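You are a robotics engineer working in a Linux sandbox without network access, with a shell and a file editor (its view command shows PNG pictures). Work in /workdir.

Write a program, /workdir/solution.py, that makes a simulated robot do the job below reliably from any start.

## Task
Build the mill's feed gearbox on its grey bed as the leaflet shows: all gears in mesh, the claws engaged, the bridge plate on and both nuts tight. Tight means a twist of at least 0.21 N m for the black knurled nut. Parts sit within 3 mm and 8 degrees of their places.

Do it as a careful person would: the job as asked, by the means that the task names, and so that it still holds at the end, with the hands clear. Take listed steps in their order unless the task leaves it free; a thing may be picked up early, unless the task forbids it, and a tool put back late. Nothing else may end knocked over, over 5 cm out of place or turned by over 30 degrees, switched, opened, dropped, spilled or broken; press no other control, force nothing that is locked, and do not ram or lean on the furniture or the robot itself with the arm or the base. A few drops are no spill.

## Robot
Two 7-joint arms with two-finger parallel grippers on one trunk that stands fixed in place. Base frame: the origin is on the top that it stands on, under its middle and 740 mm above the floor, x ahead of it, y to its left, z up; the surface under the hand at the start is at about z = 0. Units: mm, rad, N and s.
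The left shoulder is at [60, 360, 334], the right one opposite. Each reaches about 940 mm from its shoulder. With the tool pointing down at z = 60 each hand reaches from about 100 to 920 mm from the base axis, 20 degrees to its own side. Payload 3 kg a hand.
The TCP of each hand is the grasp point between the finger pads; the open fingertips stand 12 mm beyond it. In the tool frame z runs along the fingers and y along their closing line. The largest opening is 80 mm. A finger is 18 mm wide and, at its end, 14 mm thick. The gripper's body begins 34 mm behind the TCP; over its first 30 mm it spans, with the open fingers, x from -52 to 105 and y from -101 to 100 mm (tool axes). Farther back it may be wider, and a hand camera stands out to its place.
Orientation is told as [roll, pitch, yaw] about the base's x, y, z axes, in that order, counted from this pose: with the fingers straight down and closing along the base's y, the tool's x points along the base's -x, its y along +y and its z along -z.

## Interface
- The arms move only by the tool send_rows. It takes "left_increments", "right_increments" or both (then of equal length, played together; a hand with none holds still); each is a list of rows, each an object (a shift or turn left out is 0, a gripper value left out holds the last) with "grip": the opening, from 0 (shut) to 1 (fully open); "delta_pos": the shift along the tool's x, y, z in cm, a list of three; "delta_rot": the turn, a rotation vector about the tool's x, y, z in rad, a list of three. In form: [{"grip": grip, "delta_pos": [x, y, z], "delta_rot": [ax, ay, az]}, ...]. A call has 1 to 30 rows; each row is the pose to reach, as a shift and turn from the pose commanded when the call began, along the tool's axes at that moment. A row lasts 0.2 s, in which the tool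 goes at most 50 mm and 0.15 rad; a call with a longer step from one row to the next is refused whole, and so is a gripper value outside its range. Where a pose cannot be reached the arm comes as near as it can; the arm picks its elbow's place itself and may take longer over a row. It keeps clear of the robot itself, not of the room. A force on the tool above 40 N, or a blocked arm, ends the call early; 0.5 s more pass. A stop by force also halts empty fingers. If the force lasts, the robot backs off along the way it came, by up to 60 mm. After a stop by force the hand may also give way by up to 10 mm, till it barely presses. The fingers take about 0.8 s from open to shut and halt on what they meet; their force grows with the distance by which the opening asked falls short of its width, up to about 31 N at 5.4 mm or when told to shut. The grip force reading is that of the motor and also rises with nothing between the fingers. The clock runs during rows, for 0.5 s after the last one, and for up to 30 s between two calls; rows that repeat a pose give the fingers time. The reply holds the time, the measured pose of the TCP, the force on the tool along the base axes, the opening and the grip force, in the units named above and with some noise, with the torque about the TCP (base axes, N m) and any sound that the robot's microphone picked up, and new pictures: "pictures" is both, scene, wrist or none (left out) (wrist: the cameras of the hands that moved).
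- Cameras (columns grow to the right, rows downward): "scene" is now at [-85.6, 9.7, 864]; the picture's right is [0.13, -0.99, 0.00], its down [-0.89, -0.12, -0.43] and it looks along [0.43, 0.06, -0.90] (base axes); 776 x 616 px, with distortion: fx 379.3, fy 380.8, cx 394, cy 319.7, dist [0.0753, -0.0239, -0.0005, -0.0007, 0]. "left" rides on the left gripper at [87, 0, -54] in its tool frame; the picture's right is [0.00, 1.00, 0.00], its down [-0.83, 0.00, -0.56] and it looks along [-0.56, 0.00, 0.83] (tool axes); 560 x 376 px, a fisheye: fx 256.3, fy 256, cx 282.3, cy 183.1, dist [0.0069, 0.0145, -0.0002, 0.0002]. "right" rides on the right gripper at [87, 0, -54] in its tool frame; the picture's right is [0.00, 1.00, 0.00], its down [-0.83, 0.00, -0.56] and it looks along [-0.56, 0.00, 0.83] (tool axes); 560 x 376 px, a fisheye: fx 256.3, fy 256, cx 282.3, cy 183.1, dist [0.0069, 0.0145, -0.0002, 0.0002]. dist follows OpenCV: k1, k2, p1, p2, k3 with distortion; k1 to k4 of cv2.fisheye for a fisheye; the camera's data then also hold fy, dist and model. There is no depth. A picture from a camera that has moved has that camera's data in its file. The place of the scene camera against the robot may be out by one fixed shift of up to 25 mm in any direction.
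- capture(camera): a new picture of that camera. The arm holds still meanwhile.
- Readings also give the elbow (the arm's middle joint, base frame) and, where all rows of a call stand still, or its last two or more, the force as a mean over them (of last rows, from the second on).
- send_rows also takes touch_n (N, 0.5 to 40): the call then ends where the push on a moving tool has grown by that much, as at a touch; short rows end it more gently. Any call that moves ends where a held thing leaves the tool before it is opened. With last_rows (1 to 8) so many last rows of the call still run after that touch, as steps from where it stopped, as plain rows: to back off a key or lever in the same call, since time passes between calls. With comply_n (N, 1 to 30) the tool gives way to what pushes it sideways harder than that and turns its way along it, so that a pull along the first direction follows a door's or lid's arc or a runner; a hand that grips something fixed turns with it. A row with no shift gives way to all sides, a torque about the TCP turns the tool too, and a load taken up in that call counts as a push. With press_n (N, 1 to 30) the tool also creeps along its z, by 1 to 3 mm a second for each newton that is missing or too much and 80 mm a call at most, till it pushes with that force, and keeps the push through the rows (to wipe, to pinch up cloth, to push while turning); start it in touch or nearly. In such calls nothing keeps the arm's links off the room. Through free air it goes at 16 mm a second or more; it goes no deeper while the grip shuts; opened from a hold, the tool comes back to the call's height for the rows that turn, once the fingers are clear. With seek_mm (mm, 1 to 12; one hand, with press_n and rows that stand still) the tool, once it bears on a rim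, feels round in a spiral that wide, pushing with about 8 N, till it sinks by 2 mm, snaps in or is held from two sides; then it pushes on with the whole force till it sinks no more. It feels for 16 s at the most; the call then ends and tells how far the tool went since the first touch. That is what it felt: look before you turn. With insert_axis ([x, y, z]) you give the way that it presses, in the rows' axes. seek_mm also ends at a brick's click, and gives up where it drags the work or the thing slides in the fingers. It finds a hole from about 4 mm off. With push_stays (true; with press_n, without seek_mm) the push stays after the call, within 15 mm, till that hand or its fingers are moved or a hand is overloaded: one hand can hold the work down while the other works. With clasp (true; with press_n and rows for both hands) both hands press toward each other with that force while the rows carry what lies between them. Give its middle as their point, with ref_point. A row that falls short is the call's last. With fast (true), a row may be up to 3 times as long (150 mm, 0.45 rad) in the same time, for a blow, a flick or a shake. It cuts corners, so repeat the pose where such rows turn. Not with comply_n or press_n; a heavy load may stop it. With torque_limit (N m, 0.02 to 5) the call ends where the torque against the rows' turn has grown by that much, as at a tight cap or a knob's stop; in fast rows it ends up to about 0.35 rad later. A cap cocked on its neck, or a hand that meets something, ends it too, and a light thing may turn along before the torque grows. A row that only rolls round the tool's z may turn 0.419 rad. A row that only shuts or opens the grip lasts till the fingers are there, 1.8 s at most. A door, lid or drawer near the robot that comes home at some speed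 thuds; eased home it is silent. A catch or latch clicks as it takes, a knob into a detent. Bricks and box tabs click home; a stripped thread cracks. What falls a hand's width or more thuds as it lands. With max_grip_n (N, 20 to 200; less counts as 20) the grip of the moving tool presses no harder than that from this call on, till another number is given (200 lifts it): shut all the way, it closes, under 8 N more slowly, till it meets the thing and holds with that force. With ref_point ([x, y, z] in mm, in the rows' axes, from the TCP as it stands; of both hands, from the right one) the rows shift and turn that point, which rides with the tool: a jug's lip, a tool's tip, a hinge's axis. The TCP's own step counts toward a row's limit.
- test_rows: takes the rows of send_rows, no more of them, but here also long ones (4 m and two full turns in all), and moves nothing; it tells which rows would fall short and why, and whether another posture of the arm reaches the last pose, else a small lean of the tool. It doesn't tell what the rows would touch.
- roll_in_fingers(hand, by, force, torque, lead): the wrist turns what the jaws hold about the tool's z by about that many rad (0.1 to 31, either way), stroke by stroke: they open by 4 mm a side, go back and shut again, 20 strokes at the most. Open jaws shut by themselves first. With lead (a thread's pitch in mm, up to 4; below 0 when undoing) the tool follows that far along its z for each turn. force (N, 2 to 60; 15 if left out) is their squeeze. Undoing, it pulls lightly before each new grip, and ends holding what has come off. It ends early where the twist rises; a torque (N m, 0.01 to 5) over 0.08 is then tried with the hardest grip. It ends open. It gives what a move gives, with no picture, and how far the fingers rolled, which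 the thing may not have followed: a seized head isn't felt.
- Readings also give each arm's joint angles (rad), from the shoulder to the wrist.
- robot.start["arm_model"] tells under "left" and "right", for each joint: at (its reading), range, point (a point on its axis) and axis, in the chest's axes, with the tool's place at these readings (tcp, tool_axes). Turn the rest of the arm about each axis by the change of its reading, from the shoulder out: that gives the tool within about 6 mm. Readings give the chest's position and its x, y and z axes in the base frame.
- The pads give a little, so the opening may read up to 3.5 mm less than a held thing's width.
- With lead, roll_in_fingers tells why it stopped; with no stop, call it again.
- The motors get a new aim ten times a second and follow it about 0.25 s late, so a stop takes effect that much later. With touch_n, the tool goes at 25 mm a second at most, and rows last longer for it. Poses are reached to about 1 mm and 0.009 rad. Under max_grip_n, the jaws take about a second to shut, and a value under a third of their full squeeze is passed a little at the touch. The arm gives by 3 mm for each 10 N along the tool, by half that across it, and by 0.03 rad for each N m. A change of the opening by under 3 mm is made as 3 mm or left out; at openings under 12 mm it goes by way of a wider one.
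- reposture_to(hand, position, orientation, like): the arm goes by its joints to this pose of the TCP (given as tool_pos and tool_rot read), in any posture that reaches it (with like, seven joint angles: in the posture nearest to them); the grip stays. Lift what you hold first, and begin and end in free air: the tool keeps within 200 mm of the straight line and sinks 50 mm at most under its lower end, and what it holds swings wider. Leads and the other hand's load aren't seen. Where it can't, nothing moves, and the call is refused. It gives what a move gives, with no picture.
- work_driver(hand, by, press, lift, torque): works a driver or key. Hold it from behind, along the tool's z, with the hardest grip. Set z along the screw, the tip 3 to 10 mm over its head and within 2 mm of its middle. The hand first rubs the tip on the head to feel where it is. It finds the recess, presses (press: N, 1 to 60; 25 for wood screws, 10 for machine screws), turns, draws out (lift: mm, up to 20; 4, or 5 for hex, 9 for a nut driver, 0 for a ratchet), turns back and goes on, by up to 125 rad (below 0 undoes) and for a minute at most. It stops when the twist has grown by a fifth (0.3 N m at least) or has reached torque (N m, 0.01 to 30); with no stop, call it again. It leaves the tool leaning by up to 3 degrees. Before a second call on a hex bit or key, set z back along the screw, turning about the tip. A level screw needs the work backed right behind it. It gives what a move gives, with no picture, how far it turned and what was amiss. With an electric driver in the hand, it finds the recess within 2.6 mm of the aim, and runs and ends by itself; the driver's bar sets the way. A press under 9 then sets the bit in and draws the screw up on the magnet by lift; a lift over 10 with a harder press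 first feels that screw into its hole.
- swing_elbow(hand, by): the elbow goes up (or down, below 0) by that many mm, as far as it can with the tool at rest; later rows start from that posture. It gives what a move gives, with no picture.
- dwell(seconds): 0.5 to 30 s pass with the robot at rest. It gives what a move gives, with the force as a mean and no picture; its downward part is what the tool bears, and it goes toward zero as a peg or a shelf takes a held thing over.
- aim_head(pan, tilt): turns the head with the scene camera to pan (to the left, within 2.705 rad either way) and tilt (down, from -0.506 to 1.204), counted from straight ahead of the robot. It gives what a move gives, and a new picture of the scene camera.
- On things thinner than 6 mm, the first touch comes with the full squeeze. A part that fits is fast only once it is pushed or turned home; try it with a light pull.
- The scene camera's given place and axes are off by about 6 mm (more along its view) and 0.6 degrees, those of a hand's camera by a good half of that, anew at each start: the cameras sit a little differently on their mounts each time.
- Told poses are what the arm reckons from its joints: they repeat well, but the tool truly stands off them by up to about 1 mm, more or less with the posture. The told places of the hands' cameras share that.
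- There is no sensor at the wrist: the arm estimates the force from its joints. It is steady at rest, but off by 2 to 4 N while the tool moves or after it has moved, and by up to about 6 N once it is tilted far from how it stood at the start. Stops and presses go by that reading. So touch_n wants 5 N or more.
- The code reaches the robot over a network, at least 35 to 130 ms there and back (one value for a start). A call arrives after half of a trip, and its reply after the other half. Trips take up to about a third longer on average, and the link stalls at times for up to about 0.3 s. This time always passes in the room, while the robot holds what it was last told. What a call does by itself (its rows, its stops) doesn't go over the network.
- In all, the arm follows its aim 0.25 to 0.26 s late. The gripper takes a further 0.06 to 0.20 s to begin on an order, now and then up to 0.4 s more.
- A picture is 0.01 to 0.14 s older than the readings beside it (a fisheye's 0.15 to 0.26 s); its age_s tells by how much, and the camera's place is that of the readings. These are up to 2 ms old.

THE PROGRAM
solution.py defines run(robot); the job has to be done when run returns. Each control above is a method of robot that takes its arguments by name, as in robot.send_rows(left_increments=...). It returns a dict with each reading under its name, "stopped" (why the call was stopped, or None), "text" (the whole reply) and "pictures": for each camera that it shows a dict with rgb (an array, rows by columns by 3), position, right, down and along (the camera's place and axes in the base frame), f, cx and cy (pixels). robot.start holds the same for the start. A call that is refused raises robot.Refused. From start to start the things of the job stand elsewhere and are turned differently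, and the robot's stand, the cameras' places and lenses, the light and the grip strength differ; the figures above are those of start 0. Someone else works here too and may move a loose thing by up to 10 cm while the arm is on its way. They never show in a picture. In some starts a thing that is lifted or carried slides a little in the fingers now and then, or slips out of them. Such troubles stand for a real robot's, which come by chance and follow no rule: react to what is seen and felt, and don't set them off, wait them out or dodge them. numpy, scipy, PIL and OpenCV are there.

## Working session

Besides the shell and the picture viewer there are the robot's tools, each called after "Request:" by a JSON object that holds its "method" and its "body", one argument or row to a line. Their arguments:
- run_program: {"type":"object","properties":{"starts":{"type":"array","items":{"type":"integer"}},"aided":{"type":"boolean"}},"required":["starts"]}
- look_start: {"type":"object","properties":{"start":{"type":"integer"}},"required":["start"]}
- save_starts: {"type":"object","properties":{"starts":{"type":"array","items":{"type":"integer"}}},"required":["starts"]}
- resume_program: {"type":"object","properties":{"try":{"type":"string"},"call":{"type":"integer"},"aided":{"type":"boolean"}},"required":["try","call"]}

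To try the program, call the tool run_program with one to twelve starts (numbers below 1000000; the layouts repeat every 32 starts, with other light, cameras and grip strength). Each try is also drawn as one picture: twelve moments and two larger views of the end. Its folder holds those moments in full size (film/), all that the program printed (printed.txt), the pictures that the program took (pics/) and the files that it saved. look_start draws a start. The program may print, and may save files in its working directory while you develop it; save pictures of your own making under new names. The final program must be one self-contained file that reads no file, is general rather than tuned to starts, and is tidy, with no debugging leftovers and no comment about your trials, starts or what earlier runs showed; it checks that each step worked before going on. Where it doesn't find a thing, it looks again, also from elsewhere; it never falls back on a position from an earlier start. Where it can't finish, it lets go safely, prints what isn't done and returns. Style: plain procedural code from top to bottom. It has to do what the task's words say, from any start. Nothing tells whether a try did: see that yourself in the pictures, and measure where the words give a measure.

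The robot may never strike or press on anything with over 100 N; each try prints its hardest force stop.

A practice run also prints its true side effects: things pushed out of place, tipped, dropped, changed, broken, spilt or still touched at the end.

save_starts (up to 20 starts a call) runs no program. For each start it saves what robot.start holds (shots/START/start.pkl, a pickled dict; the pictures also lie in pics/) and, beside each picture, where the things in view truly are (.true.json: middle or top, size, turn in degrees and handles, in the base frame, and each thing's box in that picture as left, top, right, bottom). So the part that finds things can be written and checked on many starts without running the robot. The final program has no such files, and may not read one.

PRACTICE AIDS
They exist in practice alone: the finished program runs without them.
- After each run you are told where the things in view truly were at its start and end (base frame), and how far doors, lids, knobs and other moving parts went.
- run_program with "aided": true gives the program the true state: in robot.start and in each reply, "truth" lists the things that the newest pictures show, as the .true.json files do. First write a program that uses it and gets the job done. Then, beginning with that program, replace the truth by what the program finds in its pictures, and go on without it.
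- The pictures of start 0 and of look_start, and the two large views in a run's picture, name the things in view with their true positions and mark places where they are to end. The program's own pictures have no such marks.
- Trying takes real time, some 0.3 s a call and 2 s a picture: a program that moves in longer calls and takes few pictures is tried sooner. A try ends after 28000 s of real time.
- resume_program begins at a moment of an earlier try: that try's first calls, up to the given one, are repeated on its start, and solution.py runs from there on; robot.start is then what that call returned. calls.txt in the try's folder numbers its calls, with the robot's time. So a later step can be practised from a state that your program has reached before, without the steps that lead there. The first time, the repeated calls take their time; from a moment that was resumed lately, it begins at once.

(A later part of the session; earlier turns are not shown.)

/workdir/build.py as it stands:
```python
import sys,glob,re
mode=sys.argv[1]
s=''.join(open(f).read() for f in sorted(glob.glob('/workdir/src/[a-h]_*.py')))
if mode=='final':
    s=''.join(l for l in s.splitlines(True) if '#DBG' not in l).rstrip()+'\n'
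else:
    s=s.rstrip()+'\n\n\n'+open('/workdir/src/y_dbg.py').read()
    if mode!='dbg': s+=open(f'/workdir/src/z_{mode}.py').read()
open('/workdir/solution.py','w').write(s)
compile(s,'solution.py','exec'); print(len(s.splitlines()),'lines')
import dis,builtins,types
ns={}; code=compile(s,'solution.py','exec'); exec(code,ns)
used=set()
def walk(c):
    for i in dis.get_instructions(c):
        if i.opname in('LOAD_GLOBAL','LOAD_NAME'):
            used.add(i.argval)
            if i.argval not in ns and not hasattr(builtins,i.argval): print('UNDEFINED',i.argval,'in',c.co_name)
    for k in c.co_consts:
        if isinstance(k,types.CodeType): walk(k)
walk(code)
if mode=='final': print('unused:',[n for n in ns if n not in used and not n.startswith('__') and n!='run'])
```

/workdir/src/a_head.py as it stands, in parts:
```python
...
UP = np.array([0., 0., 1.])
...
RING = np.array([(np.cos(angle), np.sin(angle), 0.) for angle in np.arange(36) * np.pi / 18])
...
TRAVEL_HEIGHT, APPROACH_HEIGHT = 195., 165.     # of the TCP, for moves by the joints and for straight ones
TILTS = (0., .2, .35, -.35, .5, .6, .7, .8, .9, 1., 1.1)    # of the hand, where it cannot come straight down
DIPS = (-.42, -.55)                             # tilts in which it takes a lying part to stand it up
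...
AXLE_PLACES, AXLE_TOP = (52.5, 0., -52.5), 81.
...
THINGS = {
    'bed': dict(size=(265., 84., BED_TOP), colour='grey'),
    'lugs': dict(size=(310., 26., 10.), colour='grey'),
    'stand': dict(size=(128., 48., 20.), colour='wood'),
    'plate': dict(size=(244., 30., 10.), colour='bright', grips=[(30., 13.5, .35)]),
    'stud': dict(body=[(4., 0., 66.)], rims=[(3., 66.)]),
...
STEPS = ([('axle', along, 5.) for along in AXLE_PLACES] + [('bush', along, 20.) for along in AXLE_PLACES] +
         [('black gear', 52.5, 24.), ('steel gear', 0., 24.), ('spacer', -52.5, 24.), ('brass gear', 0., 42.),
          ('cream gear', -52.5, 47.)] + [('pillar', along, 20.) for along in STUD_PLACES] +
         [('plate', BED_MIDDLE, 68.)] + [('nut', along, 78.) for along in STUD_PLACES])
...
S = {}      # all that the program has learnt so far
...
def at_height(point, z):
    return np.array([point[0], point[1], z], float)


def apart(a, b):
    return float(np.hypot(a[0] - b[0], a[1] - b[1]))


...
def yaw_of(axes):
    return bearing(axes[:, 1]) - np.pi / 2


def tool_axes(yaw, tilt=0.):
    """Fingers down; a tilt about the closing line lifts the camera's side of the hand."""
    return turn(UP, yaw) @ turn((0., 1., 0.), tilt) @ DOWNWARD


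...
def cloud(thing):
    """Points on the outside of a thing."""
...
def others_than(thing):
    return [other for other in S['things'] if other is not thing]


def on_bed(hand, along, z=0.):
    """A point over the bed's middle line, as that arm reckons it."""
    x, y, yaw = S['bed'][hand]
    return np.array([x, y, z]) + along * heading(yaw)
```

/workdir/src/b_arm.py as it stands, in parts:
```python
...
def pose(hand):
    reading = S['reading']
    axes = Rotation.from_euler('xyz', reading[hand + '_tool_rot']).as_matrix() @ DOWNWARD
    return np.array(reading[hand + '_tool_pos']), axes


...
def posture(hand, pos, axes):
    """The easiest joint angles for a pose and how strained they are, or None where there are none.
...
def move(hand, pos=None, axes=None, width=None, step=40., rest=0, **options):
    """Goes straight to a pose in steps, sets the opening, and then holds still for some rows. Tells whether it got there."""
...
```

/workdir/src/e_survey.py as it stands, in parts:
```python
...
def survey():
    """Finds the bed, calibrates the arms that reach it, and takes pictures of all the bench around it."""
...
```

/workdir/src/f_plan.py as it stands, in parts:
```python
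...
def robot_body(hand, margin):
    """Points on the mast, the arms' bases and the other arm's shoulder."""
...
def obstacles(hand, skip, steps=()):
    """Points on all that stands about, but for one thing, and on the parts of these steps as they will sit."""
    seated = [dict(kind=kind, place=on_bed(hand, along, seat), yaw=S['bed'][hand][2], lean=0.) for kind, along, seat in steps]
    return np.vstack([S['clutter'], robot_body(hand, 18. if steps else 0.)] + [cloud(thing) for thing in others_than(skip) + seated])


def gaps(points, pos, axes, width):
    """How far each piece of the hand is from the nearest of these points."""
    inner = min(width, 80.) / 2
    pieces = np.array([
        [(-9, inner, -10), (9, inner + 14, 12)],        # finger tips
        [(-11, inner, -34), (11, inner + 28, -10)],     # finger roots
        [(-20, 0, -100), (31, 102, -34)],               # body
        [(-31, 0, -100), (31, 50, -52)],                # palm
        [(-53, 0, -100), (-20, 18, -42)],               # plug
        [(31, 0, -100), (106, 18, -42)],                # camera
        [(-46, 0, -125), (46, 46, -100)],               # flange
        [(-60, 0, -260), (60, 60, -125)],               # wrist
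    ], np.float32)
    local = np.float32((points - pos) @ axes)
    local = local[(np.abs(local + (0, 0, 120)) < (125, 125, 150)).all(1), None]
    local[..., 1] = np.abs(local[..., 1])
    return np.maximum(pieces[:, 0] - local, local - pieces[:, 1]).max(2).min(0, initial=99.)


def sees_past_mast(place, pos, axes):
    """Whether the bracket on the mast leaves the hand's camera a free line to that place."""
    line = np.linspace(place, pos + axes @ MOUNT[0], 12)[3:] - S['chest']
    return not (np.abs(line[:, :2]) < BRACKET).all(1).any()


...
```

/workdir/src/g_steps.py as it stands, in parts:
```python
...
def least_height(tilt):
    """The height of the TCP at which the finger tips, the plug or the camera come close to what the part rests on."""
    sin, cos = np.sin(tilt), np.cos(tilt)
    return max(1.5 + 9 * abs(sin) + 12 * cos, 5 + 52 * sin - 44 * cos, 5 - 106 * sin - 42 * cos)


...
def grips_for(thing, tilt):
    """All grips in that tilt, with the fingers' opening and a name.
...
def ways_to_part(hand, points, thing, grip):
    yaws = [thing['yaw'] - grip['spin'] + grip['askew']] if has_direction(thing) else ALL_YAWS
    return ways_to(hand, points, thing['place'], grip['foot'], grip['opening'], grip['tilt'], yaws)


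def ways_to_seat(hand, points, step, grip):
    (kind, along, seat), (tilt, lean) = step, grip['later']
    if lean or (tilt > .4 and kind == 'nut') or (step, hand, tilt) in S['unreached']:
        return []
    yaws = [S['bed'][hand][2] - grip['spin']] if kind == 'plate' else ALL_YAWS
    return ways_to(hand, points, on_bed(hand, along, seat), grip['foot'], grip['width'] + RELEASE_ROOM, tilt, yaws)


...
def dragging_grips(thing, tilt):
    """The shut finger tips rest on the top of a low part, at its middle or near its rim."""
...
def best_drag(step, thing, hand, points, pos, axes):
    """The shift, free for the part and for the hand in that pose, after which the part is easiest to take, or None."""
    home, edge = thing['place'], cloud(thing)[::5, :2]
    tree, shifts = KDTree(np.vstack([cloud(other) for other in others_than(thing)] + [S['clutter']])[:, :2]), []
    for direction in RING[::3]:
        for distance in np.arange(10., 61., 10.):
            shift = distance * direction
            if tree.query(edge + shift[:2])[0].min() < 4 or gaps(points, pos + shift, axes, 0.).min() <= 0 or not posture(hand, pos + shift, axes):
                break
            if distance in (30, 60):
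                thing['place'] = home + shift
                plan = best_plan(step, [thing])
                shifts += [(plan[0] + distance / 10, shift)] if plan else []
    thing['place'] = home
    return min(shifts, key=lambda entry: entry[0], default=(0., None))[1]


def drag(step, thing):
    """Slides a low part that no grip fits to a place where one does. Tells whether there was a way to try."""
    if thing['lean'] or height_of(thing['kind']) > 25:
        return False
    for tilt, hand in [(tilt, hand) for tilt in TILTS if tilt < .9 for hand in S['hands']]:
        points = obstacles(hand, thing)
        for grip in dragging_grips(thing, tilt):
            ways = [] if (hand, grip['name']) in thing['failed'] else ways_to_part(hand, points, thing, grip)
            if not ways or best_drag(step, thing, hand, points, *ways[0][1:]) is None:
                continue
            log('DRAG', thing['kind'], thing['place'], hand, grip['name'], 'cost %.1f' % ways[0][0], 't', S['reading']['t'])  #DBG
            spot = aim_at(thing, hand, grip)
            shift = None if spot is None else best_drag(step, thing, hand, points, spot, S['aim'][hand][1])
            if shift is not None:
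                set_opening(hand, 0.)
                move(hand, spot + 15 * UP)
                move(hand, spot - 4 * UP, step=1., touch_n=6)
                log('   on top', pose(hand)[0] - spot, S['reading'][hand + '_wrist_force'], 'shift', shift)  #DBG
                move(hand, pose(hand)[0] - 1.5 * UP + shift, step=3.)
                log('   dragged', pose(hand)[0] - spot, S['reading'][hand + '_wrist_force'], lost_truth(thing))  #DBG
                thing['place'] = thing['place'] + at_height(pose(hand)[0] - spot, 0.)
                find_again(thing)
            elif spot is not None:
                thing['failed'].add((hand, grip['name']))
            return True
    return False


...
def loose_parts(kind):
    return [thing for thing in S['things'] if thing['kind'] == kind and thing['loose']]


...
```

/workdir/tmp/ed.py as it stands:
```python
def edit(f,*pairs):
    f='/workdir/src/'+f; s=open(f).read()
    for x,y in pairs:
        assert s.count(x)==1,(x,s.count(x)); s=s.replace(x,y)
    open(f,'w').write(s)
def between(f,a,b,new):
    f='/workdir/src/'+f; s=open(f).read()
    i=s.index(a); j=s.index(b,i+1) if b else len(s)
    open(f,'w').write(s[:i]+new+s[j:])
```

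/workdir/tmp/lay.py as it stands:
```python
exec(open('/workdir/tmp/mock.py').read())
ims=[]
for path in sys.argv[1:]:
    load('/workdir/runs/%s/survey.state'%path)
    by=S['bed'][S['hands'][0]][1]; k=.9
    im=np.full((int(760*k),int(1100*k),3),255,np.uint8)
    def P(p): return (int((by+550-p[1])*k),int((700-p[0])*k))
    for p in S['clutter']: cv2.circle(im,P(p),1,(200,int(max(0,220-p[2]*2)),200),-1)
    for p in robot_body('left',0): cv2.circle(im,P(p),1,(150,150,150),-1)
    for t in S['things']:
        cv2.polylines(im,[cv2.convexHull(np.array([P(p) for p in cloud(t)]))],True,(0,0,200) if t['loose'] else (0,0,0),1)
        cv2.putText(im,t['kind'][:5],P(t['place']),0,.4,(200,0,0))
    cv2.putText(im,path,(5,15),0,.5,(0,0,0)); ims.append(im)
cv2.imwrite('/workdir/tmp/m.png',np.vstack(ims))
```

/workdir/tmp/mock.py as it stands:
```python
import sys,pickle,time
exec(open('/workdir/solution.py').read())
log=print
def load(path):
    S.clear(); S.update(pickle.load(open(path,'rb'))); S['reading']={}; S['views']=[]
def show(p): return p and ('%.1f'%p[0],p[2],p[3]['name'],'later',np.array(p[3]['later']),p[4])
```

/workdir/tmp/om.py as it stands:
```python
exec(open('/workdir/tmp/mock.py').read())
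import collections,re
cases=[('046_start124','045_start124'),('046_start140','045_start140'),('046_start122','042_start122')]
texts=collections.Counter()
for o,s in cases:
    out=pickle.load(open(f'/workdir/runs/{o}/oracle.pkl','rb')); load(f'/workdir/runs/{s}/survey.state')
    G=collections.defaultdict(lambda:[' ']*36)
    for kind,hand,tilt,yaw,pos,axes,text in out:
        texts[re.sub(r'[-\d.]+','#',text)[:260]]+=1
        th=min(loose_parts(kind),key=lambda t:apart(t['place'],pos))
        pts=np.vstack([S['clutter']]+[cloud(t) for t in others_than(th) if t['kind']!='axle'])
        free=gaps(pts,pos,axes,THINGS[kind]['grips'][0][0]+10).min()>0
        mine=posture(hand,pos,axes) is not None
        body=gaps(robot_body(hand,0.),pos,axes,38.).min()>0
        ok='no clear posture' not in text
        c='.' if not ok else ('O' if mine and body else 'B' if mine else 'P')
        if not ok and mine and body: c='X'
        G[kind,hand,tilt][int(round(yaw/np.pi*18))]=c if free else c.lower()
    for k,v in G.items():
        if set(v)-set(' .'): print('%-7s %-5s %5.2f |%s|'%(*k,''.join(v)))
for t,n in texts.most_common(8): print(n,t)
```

```bash
cd /workdir && cat > tmp/t26.py <<'E'
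exec(open('/workdir/tmp/mock.py').read())
load('/workdir/runs/042_start122/survey.state'); S['held']=None
th=min(loose_parts('nut'),key=lambda t:apart(t['place'],(165,313)))
print(th['place'],S['bed'],[(t['kind'],t['place'].round()) for t in S['things'] if apart(t['place'],th['place'])<170])
for axles in (True,False):
  things=[t for t in others_than(th) if axles or t['kind']!='axle']
  for hand in S['hands']:
    for tilt in (-.55,-.35,0,.35,.6,.8,.9,1.,1.1,1.2,1.3):
        sin,cos=abs(np.sin(tilt)),np.cos(tilt)
        foot=tool_axes(0.,tilt).T@(-max(12*sin-9*cos,0),0,-max(17+9*sin+12*cos-12,least_height(tilt)))
        best=[]
        for yaw in np.arange(0,6.28,.04):
            axes=tool_axes(yaw,tilt); pos=th['place']-axes@foot
            if not (posture(hand,pos,axes) and posture(hand,at_height(pos,165),axes)): continue
            g=[(t['kind'],gaps(cloud(t),pos,axes,43.)) for t in things if apart(t['place'],pos)<300]+[('body',gaps(robot_body(hand,0),pos,axes,43.))]
            g.sort(key=lambda e:e[1].min())
            best.append((g[0][1].min().round(1),round(np.degrees(yaw)),[(k,int(v.argmin()),round(float(v.min()))) for k,v in g[:3]]))
        if best: print(axles,hand,tilt,len(best),max(best))
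E
python3 tmp/t26.py; python3 tmp/lay.py 042_start122
```

```text
[166.   312.84   0.  ] {'right': array([267.12, 157.73,   1.57]), 'left': array([267.71, 156.84,   1.57])} [('stud', array([268., 257.,  20.])), ('stand', array([240., 395.,   0.])), ('axle', array([231., 356.,   6.])), ('axle', array([240., 395.,   6.])), ('axle', array([249., 434.,   6.])), ('nut', array([166., 313.,   0.]))]
True left 0.8 44 (np.float32(-1.5), 289, [('body', 5, -1), ('stud', 2, -1), ('stand', 0, 7)])
True left 0.9 63 (np.float32(-0.7), 300, [('body', 5, -1), ('bed', 4, 0), ('stud', 2, 3)])
True left 1.0 74 (np.float32(-2.0), 298, [('stud', 2, -2), ('bed', 4, 0), ('body', 0, 3)])
True left 1.1 82 (np.float32(-4.1), 303, [('stud', 2, -4), ('bed', 4, -4), ('body', 0, 6)])
True left 1.2 92 (np.float32(-7.0), 273, [('stud', 2, -7), ('bush', 7, -4), ('body', 2, -3)])
True left 1.3 95 (np.float32(-7.0), 273, [('stud', 2, -7), ('bush', 7, -4), ('body', 2, -1)])
True right -0.55 131 (np.float32(-1.9), 112, [('bed', 5, -2), ('body', 2, 0), ('stand', 0, 8)])
True right -0.35 153 (np.float32(-2.4), 179, [('body', 4, -2), ('axle', 2, 3), ('bed', 5, 10)])
True right 0 157 (np.float32(-21.0), 64, [('body', 3, -21), ('stud', 2, 10), ('axle', 4, 17)])
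True right 0.35 157 (np.float32(-5.3), 355, [('body', 5, -5), ('axle', 3, 1), ('stand', 4, 16)])
True right 0.6 129 (np.float32(-4.4), 296, [('body', 5, -4), ('axle', 2, 0), ('stand', 1, 8)])
True right 0.8 94 (np.float32(-1.5), 289, [('body', 5, -1), ('stud', 2, -1), ('stand', 0, 7)])
True right 0.9 83 (np.float32(-0.7), 300, [('body', 5, -1), ('bed', 4, 0), ('stud', 2, 3)])
True right 1.0 67 (np.float32(-2.0), 298, [('stud', 2, -2), ('bed', 4, 0), ('body', 0, 3)])
True right 1.1 61 (np.float32(-4.1), 303, [('stud', 2, -4), ('bed', 4, -4), ('body', 0, 6)])
True right 1.2 55 (np.float32(-7.2), 305, [('bed', 4, -7), ('stud', 2, -6), ('body', 0, 8)])
True right 1.3 51 (np.float32(-8.2), 305, [('bed', 4, -8), ('stud', 2, -8), ('stud', 7, 7)])
False left 0.8 44 (np.float32(-1.5), 289, [('body', 5, -1), ('stud', 2, -1), ('stand', 0, 7)])
False left 0.9 63 (np.float32(-0.7), 300, [('body', 5, -1), ('bed', 4, 0), ('stud', 2, 3)])
False left 1.0 74 (np.float32(-0.3), 358, [('stud', 3, 0), ('stand', 4, 0), ('lugs', 4, 5)])
False left 1.1 82 (np.float32(-3.1), 358, [('stud', 2, -3), ('stand', 4, 0), ('bush', 7, 1)])
False left 1.2 92 (np.float32(-7.0), 273, [('stud', 2, -7), ('bush', 7, -4), ('body', 2, -3)])
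False left 1.3 95 (np.float32(-7.0), 273, [('stud', 2, -7), ('bush', 7, -4), ('body', 2, -1)])
False right -0.55 131 (np.float32(-0.2), 186, [('stand', 5, 0), ('lugs', 5, 1), ('body', 4, 1)])
False right -0.35 153 (np.float32(-2.0), 140, [('body', 4, -2), ('stud', 5, 1), ('bed', 5, 2)])
False right 0 157 (np.float32(-21.0), 64, [('body', 3, -21), ('stud', 2, 10), ('bed', 1, 18)])
False right 0.35 157 (np.float32(-5.3), 355, [('body', 5, -5), ('stand', 4, 16), ('bed', 4, 16)])
False right 0.6 129 (np.float32(-4.0), 353, [('body', 5, -4), ('stud', 6, 2), ('bed', 4, 5)])
False right 0.8 94 (np.float32(-1.5), 289, [('body', 5, -1), ('stud', 2, -1), ('stand', 0, 7)])
False right 0.9 83 (np.float32(-0.7), 300, [('body', 5, -1), ('bed', 4, 0), ('stud', 2, 3)])
False right 1.0 67 (np.float32(-0.3), 358, [('stud', 3, 0), ('stand', 4, 0), ('lugs', 4, 5)])
False right 1.1 61 (np.float32(-3.1), 358, [('stud', 2, -3), ('stand', 4, 0), ('bush', 7, 1)])
False right 1.2 55 (np.float32(-7.2), 305, [('bed', 4, -7), ('stud', 2, -6), ('body', 0, 8)])
False right 1.3 51 (np.float32(-8.2), 305, [('bed', 4, -8), ('stud', 2, -8), ('stud', 7, 7)])
```

View /workdir/tmp/m.png

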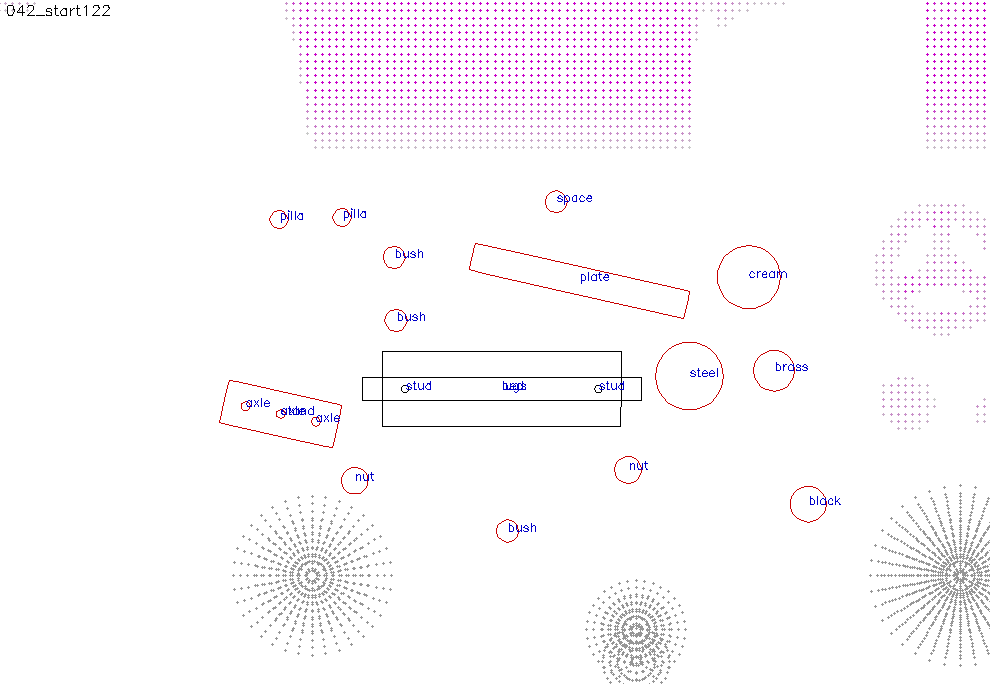

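```bash
cd /workdir && cat > tmp/e1.py <<'E'
exec(open('/workdir/tmp/ed.py').read())
edit('g_steps.py',("for tilt in TILTS if tilt < .9 for hand in S['hands']]:","for tilt in TILTS for hand in S['hands']]:"),
("""                move(hand, pose(hand)[0] - 1.5 * UP + shift, step=3.)
""","""                pressed = pose(hand)[0] - 2.5 * UP
                move(hand, pressed, rest=1)
                log('   pressed', pose(hand)[0] - spot, S['reading'][hand + '_wrist_force'])  #DBG
                move(hand, pressed + shift, step=3.)
"""))
E
python3 tmp/e1.py && python3 build.py dbg && cat > tmp/t26.py <<'E'
exec(open('/workdir/tmp/mock.py').read())
load('/workdir/runs/042_start122/survey.state'); S['held']=None; S['unreached']=set()
th=min(loose_parts('nut'),key=lambda t:apart(t['place'],(165,313)))
for axles in (True,False):
  if not axles:
    for t,a in zip(loose_parts('axle'),AXLE_PLACES): t.update(place=on_bed('left',a,5.),loose=False)
  for tilt in TILTS:
    for hand in S['hands']:
        points=obstacles(hand,th)
        for grip in dragging_grips(th,tilt):
            ways=ways_to_part(hand,points,th,grip)
            if ways:
                t0=time.time()
                print(axles,hand,grip['name'],[(round(w[0]),round(np.degrees(yaw_of(w[2])))) for w in ways[:6]],best_drag(STEPS[-1],th,hand,points,*ways[0][1:]),'%.1fs'%(time.time()-t0))
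E
python3 tmp/t26.py; python3 tmp/om.py 2>&1 | grep -i nut
```

```text
1854 lines
nut     right -0.55 |          ..xxxxxxxx..              |
nut     right  0.90 |.x...                      ....x..x.|
nut     right  1.00 |ox....                     ...xooooo|
nut     right  1.10 |x.....                    ....xxoooo|
nut     right  1.25 |x.....                    .....xoooo|
nut     right  1.40 |p......                   ....xxooop|
nut     left   0.90 |.x...                      ....x..x.|
nut     left   1.00 |oxx...                     ..xxxoooo|
nut     left   1.10 |xxxx..                    ..xxxxoooo|
nut     left   1.25 |xxxx..                    ..xxxxoooo|
nut     left   1.40 |oxxxx..                   ..xxxxoooo|
```

```bash
cd /workdir && cat >> tmp/t26.py <<'E'
hand='left'
for tilt in (1.,1.1,1.25):
  for grip in dragging_grips(th,tilt)+grips_for(th,min(tilt,1.)):
    print(tilt,grip['name'],grip['foot'])
    for yaw in np.radians([320,330,340,350,355,360,365]):
        axes=tool_axes(yaw,grip['tilt']); pos=th['place']-axes@grip['foot']
        g=[(t['kind'],gaps(cloud(t),pos,axes,grip['opening'])) for t in others_than(th) if apart(t['place'],pos)<300]+[('body',gaps(robot_body(hand,0),pos,axes,grip['opening']))]
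        g.sort(key=lambda e:e[1].min())
        print('   ',round(np.degrees(yaw)),pos.round(),bool(posture(hand,pos,axes)),bool(posture(hand,at_height(pos,165),axes)),[(k,int(v.argmin()),round(float(v.min()))) for k,v in g[:3]])
E
python3 tmp/t26.py
```

```text
1.0 ('drag', 0.0, 1.0, 0.0) [-23.31   0.    21.19]
    320 [170. 309.  31.] True True [('axle', 7, -19), ('stud', 6, -12), ('axle', 7, -10)]
    330 [171. 310.  31.] True True [('axle', 7, -19), ('bed', 4, -7), ('stud', 6, -6)]
    340 [171. 311.  31.] True True [('stud', 6, -12), ('bed', 4, -7), ('axle', 7, -2)]
    350 [171. 312.  31.] True True [('stud', 6, -12), ('bed', 4, -1), ('stand', 2, 9)]
    355 [171. 312.  31.] True True [('stud', 6, -3), ('stand', 4, 4), ('bed', 4, 5)]
    360 [171. 313.  31.] True True [('stand', 4, -3), ('stud', 2, -1), ('axle', 2, 1)]
    365 [171. 313.  31.] True True [('stand', 4, -7), ('stud', 2, -6), ('axle', 2, 5)]
1.0 ('drag', 0.0, 1.0, np.float64(10.8)) [-17.47   0.    30.27]
    320 [178. 303.  31.] True True [('axle', 7, -14), ('stud', 6, -12), ('axle', 7, -11)]
    330 [180. 305.  31.] True True [('axle', 7, -10), ('bed', 4, -7), ('stud', 4, -6)]
    340 [181. 307.  31.] True True [('stud', 6, -12), ('bed', 4, -7), ('axle', 7, -1)]
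    350 [182. 310.  31.] True True [('stud', 6, -11), ('bed', 4, -3), ('axle', 2, 4)]
    355 [182. 311.  31.] True True [('stud', 3, -7), ('axle', 2, -1), ('stand', 4, 4)]
    360 [182. 313.  31.] True True [('stud', 2, -9), ('stand', 4, -4), ('axle', 2, -4)]
    365 [182. 314.  31.] True True [('stud', 2, -11), ('stand', 4, -7), ('lugs', 4, 3)]
1.0 (1.0, 0.0, 0.0, 43.0, -18) [-18.19   0.    17.9 ]
    320 [170. 309.  25.] True True [('axle', 7, -19), ('stud', 6, -12), ('axle', 7, -11)]
    330 [171. 310.  25.] True True [('axle', 7, -22), ('bed', 4, -9), ('stud', 6, -6)]
    340 [171. 311.  25.] True True [('stud', 6, -12), ('bed', 4, -8), ('axle', 7, -2)]
    350 [171. 312.  25.] True True [('stud', 6, -12), ('bed', 4, -2), ('stand', 2, 5)]
    355 [171. 312.  25.] True True [('stud', 6, -3), ('stand', 4, 4), ('bed', 4, 4)]
    360 [171. 313.  25.] True True [('stand', 4, -4), ('axle', 2, -1), ('stud', 2, 1)]
    365 [171. 313.  25.] True True [('stand', 4, -9), ('stud', 2, -2), ('lugs', 4, 4)]
1.1 ('drag', 0.0, 1.1, 0.0) [-24.15   0.    19.71]
    320 [171. 309.  30.] True True [('axle', 7, -19), ('stud', 6, -12), ('axle', 7, -11)]
    330 [172. 310.  30.] True True [('axle', 7, -21), ('bed', 4, -9), ('stud', 6, -6)]
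    340 [172. 311.  30.] True True [('stud', 6, -12), ('bed', 4, -8), ('axle', 7, -2)]
    350 [173. 312.  30.] True True [('stud', 6, -12), ('bed', 4, -3), ('bush', 7, 2)]
    355 [173. 312.  30.] True True [('stud', 3, -5), ('bush', 7, 1), ('lugs', 4, 3)]
    360 [173. 313.  30.] True True [('stud', 2, -5), ('stand', 4, -4), ('axle', 2, -2)]
    365 [173. 313.  30.] True True [('stand', 4, -9), ('stud', 2, -7), ('bush', 7, -2)]
1.1 ('drag', 0.0, 1.1, np.float64(10.8)) [-19.25   0.    29.34]
    320 [179. 302.  30.] True True [('axle', 7, -15), ('stud', 6, -12), ('axle', 7, -11)]
    330 [181. 304.  30.] True True [('axle', 7, -11), ('bed', 4, -8), ('stud', 4, -6)]
    340 [182. 307.  30.] True True [('stud', 6, -12), ('bed', 4, -9), ('bush', 7, -3)]
    350 [183. 310.  30.] True True [('stud', 6, -10), ('bed', 4, -5), ('bush', 7, -3)]
    355 [183. 311.  30.] True True [('stud', 2, -8), ('axle', 2, -6), ('bush', 7, -4)]
    360 [183. 313.  30.] True True [('stud', 2, -10), ('bush', 7, -5), ('stand', 4, -4)]
    365 [183. 314.  30.] True True [('stud', 2, -15), ('stand', 4, -8), ('bush', 7, -6)]
1.1 (1.0, 0.0, 0.0, 43.0, -18) [-18.19   0.    17.9 ]
    320 [170. 309.  25.] True True [('axle', 7, -19), ('stud', 6, -12), ('axle', 7, -11)]
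    330 [171. 310.  25.] True True [('axle', 7, -22), ('bed', 4, -9), ('stud', 6, -6)]
    340 [171. 311.  25.] True True [('stud', 6, -12), ('bed', 4, -8), ('axle', 7, -2)]
    350 [171. 312.  25.] True True [('stud', 6, -12), ('bed', 4, -2), ('stand', 2, 5)]
    355 [171. 312.  25.] True True [('stud', 6, -3), ('stand', 4, 4), ('bed', 4, 4)]
    360 [171. 313.  25.] True True [('stand', 4, -4), ('axle', 2, -1), ('stud', 2, 1)]
    365 [171. 313.  25.] True True [('stand', 4, -9), ('stud', 2, -2), ('lugs', 4, 4)]
1.25 ('drag', 0.0, 1.25, 0.0) [-25.13   0.    17.36]
    320 [173. 307.  29.] True True [('axle', 7, -19), ('stud', 6, -12), ('axle', 7, -11)]
    330 [173. 309.  29.] True True [('axle', 7, -21), ('bush', 7, -19), ('bed', 4, -9)]
    340 [174. 310.  29.] True True [('bush', 7, -23), ('stud', 6, -12), ('bed', 4, -9)]
    350 [174. 311.  29.] True True [('bush', 7, -22), ('stud', 6, -12), ('lugs', 4, -8)]
    355 [175. 312.  29.] True True [('bush', 7, -25), ('lugs', 4, -9), ('stud', 3, -6)]
    360 [175. 313.  29.] True True [('bush', 7, -22), ('stud', 2, -9), ('lugs', 4, -8)]
    365 [175. 314.  29.] True True [('stud', 2, -13), ('stand', 4, -9), ('bush', 7, -7)]
1.25 ('drag', 0.0, 1.25, np.float64(10.8)) [-21.73   0.    27.61]
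    320 [181. 300.  29.] True True [('axle', 7, -14), ('stud', 6, -11), ('axle', 7, -11)]
    330 [183. 303.  29.] True True [('bush', 7, -19), ('axle', 6, -11), ('bed', 4, -9)]
    340 [184. 306.  29.] True True [('bush', 7, -25), ('stud', 6, -12), ('bed', 4, -9)]
    350 [185. 309.  29.] True True [('bush', 7, -22), ('stud', 3, -14), ('lugs', 4, -9)]
    355 [185. 311.  29.] True True [('bush', 7, -27), ('stud', 2, -13), ('axle', 2, -10)]
    360 [185. 313.  29.] True True [('bush', 7, -22), ('stud', 2, -16), ('lugs', 4, -9)]
    365 [185. 315.  29.] True True [('stud', 2, -21), ('stand', 4, -8), ('bush', 7, -7)]
1.25 (1.0, 0.0, 0.0, 43.0, -18) [-18.19   0.    17.9 ]
    320 [170. 309.  25.] True True [('axle', 7, -19), ('stud', 6, -12), ('axle', 7, -11)]
    330 [171. 310.  25.] True True [('axle', 7, -22), ('bed', 4, -9), ('stud', 6, -6)]
    340 [171. 311.  25.] True True [('stud', 6, -12), ('bed', 4, -8), ('axle', 7, -2)]
    350 [171. 312.  25.] True True [('stud', 6, -12), ('bed', 4, -2), ('stand', 2, 5)]
    355 [171. 312.  25.] True True [('stud', 6, -3), ('stand', 4, 4), ('bed', 4, 4)]
    360 [171. 313.  25.] True True [('stand', 4, -4), ('axle', 2, -1), ('stud', 2, 1)]
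    365 [171. 313.  25.] True True [('stand', 4, -9), ('stud', 2, -2), ('lugs', 4, 4)]
```

```bash
cd /workdir && cat > tmp/e1.py <<'E'
exec(open('/workdir/tmp/ed.py').read())
edit('f_plan.py',("""        [(-46, 0, -125), (46, 46, -100)],               # flange
        [(-60, 0, -260), (60, 60, -125)],               # wrist
""",""),
("""    return np.maximum(pieces[:, 0] - local, local - pieces[:, 1]).max(2).min(0, initial=99.)
""","""    x, y, z = local.transpose(2, 0, 1)
    wrist = np.maximum(np.hypot(x, y) - np.clip(-z / 2 - 3, 47, 64), z + 100)
    return np.hstack([np.maximum(pieces[:, 0] - local, local - pieces[:, 1]).max(2), wrist]).min(0, initial=99.)
"""))
E
python3 tmp/e1.py && python3 build.py dbg && cat > tmp/t26.py <<'E'
exec(open('/workdir/tmp/mock.py').read())
load('/workdir/runs/042_start122/survey.state'); S['held']=None; S['unreached']=set()
th=min(loose_parts('nut'),key=lambda t:apart(t['place'],(165,313)))
for axles in (True,False):
  if not axles:
    for t,a in zip(loose_parts('axle'),AXLE_PLACES): t.update(place=on_bed('left',a,5.),loose=False)
  for tilt in TILTS:
    for hand in S['hands']:
        points=obstacles(hand,th)
        for grip in dragging_grips(th,tilt)+grips_for(th,tilt):
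            ways=ways_to_part(hand,points,th,grip)
            if ways:
                t0=time.time()
                print(axles,hand,grip['name'],[(round(w[0]),round(np.degrees(yaw_of(w[2]))),gaps(points,w[1],w[2],grip['opening']).round(1)) for w in ways[:6]])
E
python3 tmp/t26.py
```

```text
1854 lines
```

```bash
cd /workdir && cat >> tmp/t26.py <<'E'
hand='left'
for tilt in (.95,1.,1.05):
  THINGS['nut']['grips']=[(29.,17.,1.1)]
  for grip in dragging_grips(th,tilt)[:1]+grips_for(th,tilt):
    print(tilt,grip['name'],grip['foot'])
    for yaw in np.radians([351,353,355,357,359]):
        axes=tool_axes(yaw,grip['tilt']); pos=th['place']-axes@grip['foot']
        g=[(t['kind'],gaps(cloud(t),pos,axes,grip['opening'])) for t in others_than(th) if apart(t['place'],pos)<300]+[('body',gaps(robot_body(hand,0),pos,axes,grip['opening']))]
        g.sort(key=lambda e:e[1].min())
        print('   ',round(np.degrees(yaw)),pos.round(),gaps(obstacles(hand,th),at_height(pos,165),axes,80.).min().round(),sees_past_mast(th['place'],pos,axes),[(k,int(v.argmin()),round(float(v.min()),1)) for k,v in g[:3]])
E
python3 tmp/t26.py
```

```text
0.95 ('drag', 0.0, 0.95, 0.0) [-22.83   0.    21.89]
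    351 [170. 312.  31.] 41.0 True [('stud', 6, -16.5), ('bed', 4, 0.8), ('body', 5, 3.3)]
    353 [170. 312.  31.] 40.0 True [('stud', 6, -12.7), ('body', 5, 2.9), ('bed', 4, 3.0)]
    355 [171. 312.  31.] 40.0 True [('stud', 6, -8.9), ('body', 5, 2.5), ('stand', 4, 3.5)]
    357 [171. 313.  31.] 39.0 True [('stud', 6, -5.0), ('stand', 4, 1.3), ('body', 5, 2.0)]
    359 [171. 313.  31.] 38.0 True [('stud', 6, -1.1), ('stand', 4, -0.6), ('body', 5, 1.6)]
0.95 (0.95, 0.0, 0.0, 43.0, -15) [-15.02   0.    16.31]
    351 [170. 312.  22.] 41.0 True [('stud', 6, -22.0), ('bed', 4, -1.0), ('body', 5, 3.5)]
    353 [170. 312.  22.] 40.0 True [('stud', 6, -17.9), ('bed', 4, 1.6), ('body', 5, 3.1)]
    355 [171. 312.  22.] 40.0 True [('stud', 6, -13.8), ('body', 5, 2.7), ('stand', 4, 3.5)]
    357 [171. 313.  22.] 39.0 True [('stud', 6, -9.6), ('stand', 4, 0.6), ('body', 5, 2.3)]
    359 [171. 313.  22.] 38.0 True [('stud', 6, -5.4), ('stand', 4, -2.2), ('axle', 2, 1.6)]
1.0 ('drag', 0.0, 1.0, 0.0) [-23.31   0.    21.19]
    351 [171. 312.  31.] 48.0 True [('stud', 6, -18.4), ('bed', 4, 0.1), ('axle', 2, 9.0)]
    353 [171. 312.  31.] 47.0 True [('stud', 6, -14.9), ('bed', 4, 2.6), ('stand', 4, 6.4)]
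    355 [171. 312.  31.] 46.0 True [('stud', 6, -10.8), ('stand', 4, 3.5), ('bed', 4, 4.9)]
    357 [171. 313.  31.] 40.0 True [('stud', 6, -6.6), ('stand', 4, 0.6), ('axle', 2, 3.7)]
    359 [171. 313.  31.] 39.0 True [('stud', 6, -2.4), ('stand', 4, -1.6), ('axle', 2, 1.8)]
1.0 (1.0, 0.0, 0.0, 43.0, -18) [-18.19   0.    17.9 ]
    351 [171. 312.  25.] 48.0 True [('stud', 6, -21.7), ('bed', 4, -1.1), ('stand', 2, 4.7)]
    353 [171. 312.  25.] 47.0 True [('stud', 6, -17.5), ('bed', 4, 1.6), ('stand', 2, 4.7)]
    355 [171. 312.  25.] 46.0 True [('stud', 6, -13.2), ('stand', 4, 3.5), ('bed', 4, 4.2)]
    357 [171. 313.  25.] 40.0 True [('stud', 6, -8.9), ('stand', 4, 0.6), ('axle', 2, 3.1)]
    359 [171. 313.  25.] 39.0 True [('stud', 6, -4.5), ('stand', 4, -2.2), ('axle', 2, 0.1)]
1.05 ('drag', 0.0, 1.05, 0.0) [-23.75   0.    20.46]
    351 [172. 312.  31.] 53.0 True [('stud', 6, -19.7), ('bed', 4, -1.1), ('lugs', 4, 6.3)]
    353 [172. 312.  31.] 52.0 True [('stud', 6, -15.9), ('bed', 4, 1.6), ('axle', 2, 6.1)]
    355 [172. 312.  31.] 46.0 True [('stud', 6, -11.6), ('axle', 2, 3.3), ('stand', 4, 3.5)]
    357 [172. 313.  31.] 45.0 True [('stud', 6, -7.2), ('axle', 2, 0.4), ('stand', 4, 0.6)]
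    359 [172. 313.  31.] 45.0 True [('stud', 6, -2.8), ('stand', 4, -2.2), ('axle', 2, -2.1)]
1.05 (1.05, 0.0, 0.0, 43.0, -22) [-21.52   0.    19.18]
    351 [172. 312.  28.] 53.0 True [('stud', 6, -20.5), ('bed', 4, -1.3), ('lugs', 4, 4.1)]
    353 [172. 312.  28.] 52.0 True [('stud', 6, -16.7), ('bed', 4, 1.1), ('lugs', 4, 4.2)]
    355 [172. 312.  28.] 46.0 True [('stud', 6, -12.3), ('stand', 4, 3.5), ('bed', 4, 3.9)]
    357 [172. 313.  28.] 45.0 True [('stud', 6, -7.9), ('stand', 4, 0.6), ('axle', 2, 1.6)]
    359 [172. 313.  28.] 45.0 True [('stud', 6, -3.5), ('stand', 4, -2.2), ('axle', 2, -0.8)]
```

```bash
cd /workdir && cat > tmp/t26.py <<'E'
exec(open('/workdir/tmp/mock.py').read())
load('/workdir/runs/042_start122/survey.state'); S['held']=None; S['unreached']=set()
th=min(loose_parts('nut'),key=lambda t:apart(t['place'],(165,313)))
for axles in (True,False):
  if not axles:
    for t,a in zip(loose_parts('axle'),AXLE_PLACES): t.update(place=on_bed('left',a,5.),loose=False)
  for tilt in TILTS+DIPS+(-.6,):
    for hand in S['hands']:
        points=obstacles(hand,th)
        for grip in dragging_grips(th,tilt):
            ways=ways_to_part(hand,points,th,grip)
            if ways:
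                t0=time.time()
                print(axles,hand,grip['name'],[(round(w[0]),round(np.degrees(yaw_of(w[2]))),gaps(points,w[1],w[2],grip['opening']).round(1).min()) for w in ways[:6]],best_drag(STEPS[-1],th,hand,points,*ways[0][1:]))
print(dragging_grips(th,-.55)); 
for tilt in (-.35,-.55,.7):
  for g in dragging_grips(th,tilt):
    a=tool_axes(0.,tilt); pos=-a@g['foot']; print(tilt,g['name'],'tcp',pos,'tips',pos+a@(9,0,12),pos+a@(-9,0,12),'cam',pos+a@(106,0,-42))
E
python3 tmp/t26.py
```

```text
True right ('drag', 0.0, -0.42, np.float64(-10.8)) [(28, -240, np.float32(2.5))] [ 25.98 -15.     0.  ]
True right ('drag', 0.0, -0.55, np.float64(-10.8)) [(30, -252, np.float32(0.9))] None
False right ('drag', 0.0, -0.42, np.float64(-10.8)) [(26, -240, np.float32(2.5))] [ -0. -30.   0.]
False right ('drag', 0.0, -0.55, np.float64(-10.8)) [(12, -183, np.float32(5.0)), (12, -180, np.float32(5.6)), (13, -177, np.float32(5.9)), (14, -174, np.float32(6.4)), (15, -171, np.float32(7.3)), (17, -186, np.float32(0.5))] None
False right ('drag', 0.0, -0.6, np.float64(-10.8)) [(16, -180, np.float32(1.1)), (17, -183, np.float32(0.6)), (17, -177, np.float32(1.4)), (17, -174, np.float32(1.9)), (17, -171, np.float32(2.3))] None
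[{'width': 0.0, 'tilt': -0.55, 'foot': array([17.89,  0.  , 26.49]), 'later': None, 'spin': 0.0, 'askew': 0.0, 'risk': 0.0, 'opening': 0.0, 'name': ('drag', 0.0, -0.55, 0.0)}, {'width': 0.0, 'tilt': -0.55, 'foot': array([ 8.68,  0.  , 32.14]), 'later': None, 'spin': 0.0, 'askew': 0.0, 'risk': 0.0, 'opening': 0.0, 'name': ('drag', 0.0, -0.55, np.float64(-10.8))}]
-0.35 ('drag', 0.0, -0.35, 0.0) tcp [ 4.34  0.   31.36] tips [ 0.  0. 17.] [16.91  0.   23.17] cam [-109.64    0.     34.47]
-0.35 ('drag', 0.0, -0.35, np.float64(-10.8)) tcp [-6.46  0.   31.36] tips [-10.8   0.   17. ] [ 6.11  0.   23.17] cam [-120.44    0.     34.47]
-0.55 ('drag', 0.0, -0.55, 0.0) tcp [ 1.4   0.   31.93] tips [-0.  0. 17.] [15.35  0.   26.41] cam [-110.92    0.     12.34]
-0.55 ('drag', 0.0, -0.55, np.float64(-10.8)) tcp [-9.4   0.   31.93] tips [-10.8   0.   17. ] [ 4.55  0.   26.41] cam [-121.72    0.     12.34]
0.7 ('drag', 0.0, 0.7, 0.0) tcp [ 0.85  0.   31.98] tips [-13.77   0.    28.6 ] [-0.  0. 17.] cam [-53.17   0.   132.39]
0.7 ('drag', 0.0, 0.7, np.float64(10.8)) tcp [11.65  0.   31.98] tips [-2.97  0.   28.6 ] [10.8  0.  17. ] cam [-42.37   0.   132.39]
```

```bash
cd /workdir && cat > tmp/e1.py <<'E'
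exec(open('/workdir/tmp/ed.py').read())
edit('a_head.py',("TILTS = (0., .2, .35, -.35, .5, .6, .7, .8, .9, 1., 1.1)    #","TILTS = (0., .2, .35, -.35, .5, -.45, .6, -.55, .7, .8, .9, 1., 1.1)    #"))
edit('g_steps.py',("(tilt > .4 and kind == 'nut')","(abs(tilt) > .4 and kind == 'nut')"),
("""    for direction in RING[::3]:
        for distance in np.arange(10., 61., 10.):""","""    for direction in RING[::3]:
        for distance in np.arange(5., 61., 5.):"""),
("            if distance in (30, 60):","            if distance in (15, 30, 60):"))
E
python3 tmp/e1.py && python3 build.py dbg && sed -i 's/TILTS+DIPS+(-.6,)/TILTS/; s/for grip in dragging_grips(th,tilt):$/for grip in dragging_grips(th,tilt)+grips_for(th,tilt):/' tmp/t26.py && time python3 tmp/t26.py | grep -E "^(True|False)"
```

```text
1854 lines
True right ('drag', 0.0, -0.45, np.float64(-10.8)) [(26, -240, np.float32(2.6)), (28, -243, np.float32(2.6)), (34, -246, np.float32(2.6))] [ 25.98 -15.     0.  ]
True right ('drag', 0.0, -0.55, np.float64(-10.8)) [(30, -252, np.float32(0.9))] None
False right ('drag', 0.0, -0.45, np.float64(-10.8)) [(20, -195, np.float32(2.7)), (24, -198, np.float32(0.2)), (25, -240, np.float32(2.6)), (28, -243, np.float32(2.6)), (34, -246, np.float32(2.6))] [12.99 -7.5   0.  ]
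False right ('drag', 0.0, -0.55, np.float64(-10.8)) [(12, -183, np.float32(5.0)), (12, -180, np.float32(5.6)), (13, -177, np.float32(5.9)), (14, -174, np.float32(6.4)), (15, -171, np.float32(7.3)), (17, -186, np.float32(0.5))] [15.  0.  0.]
real	0m25.637s
user	0m25.672s
sys	0m0.112s
```

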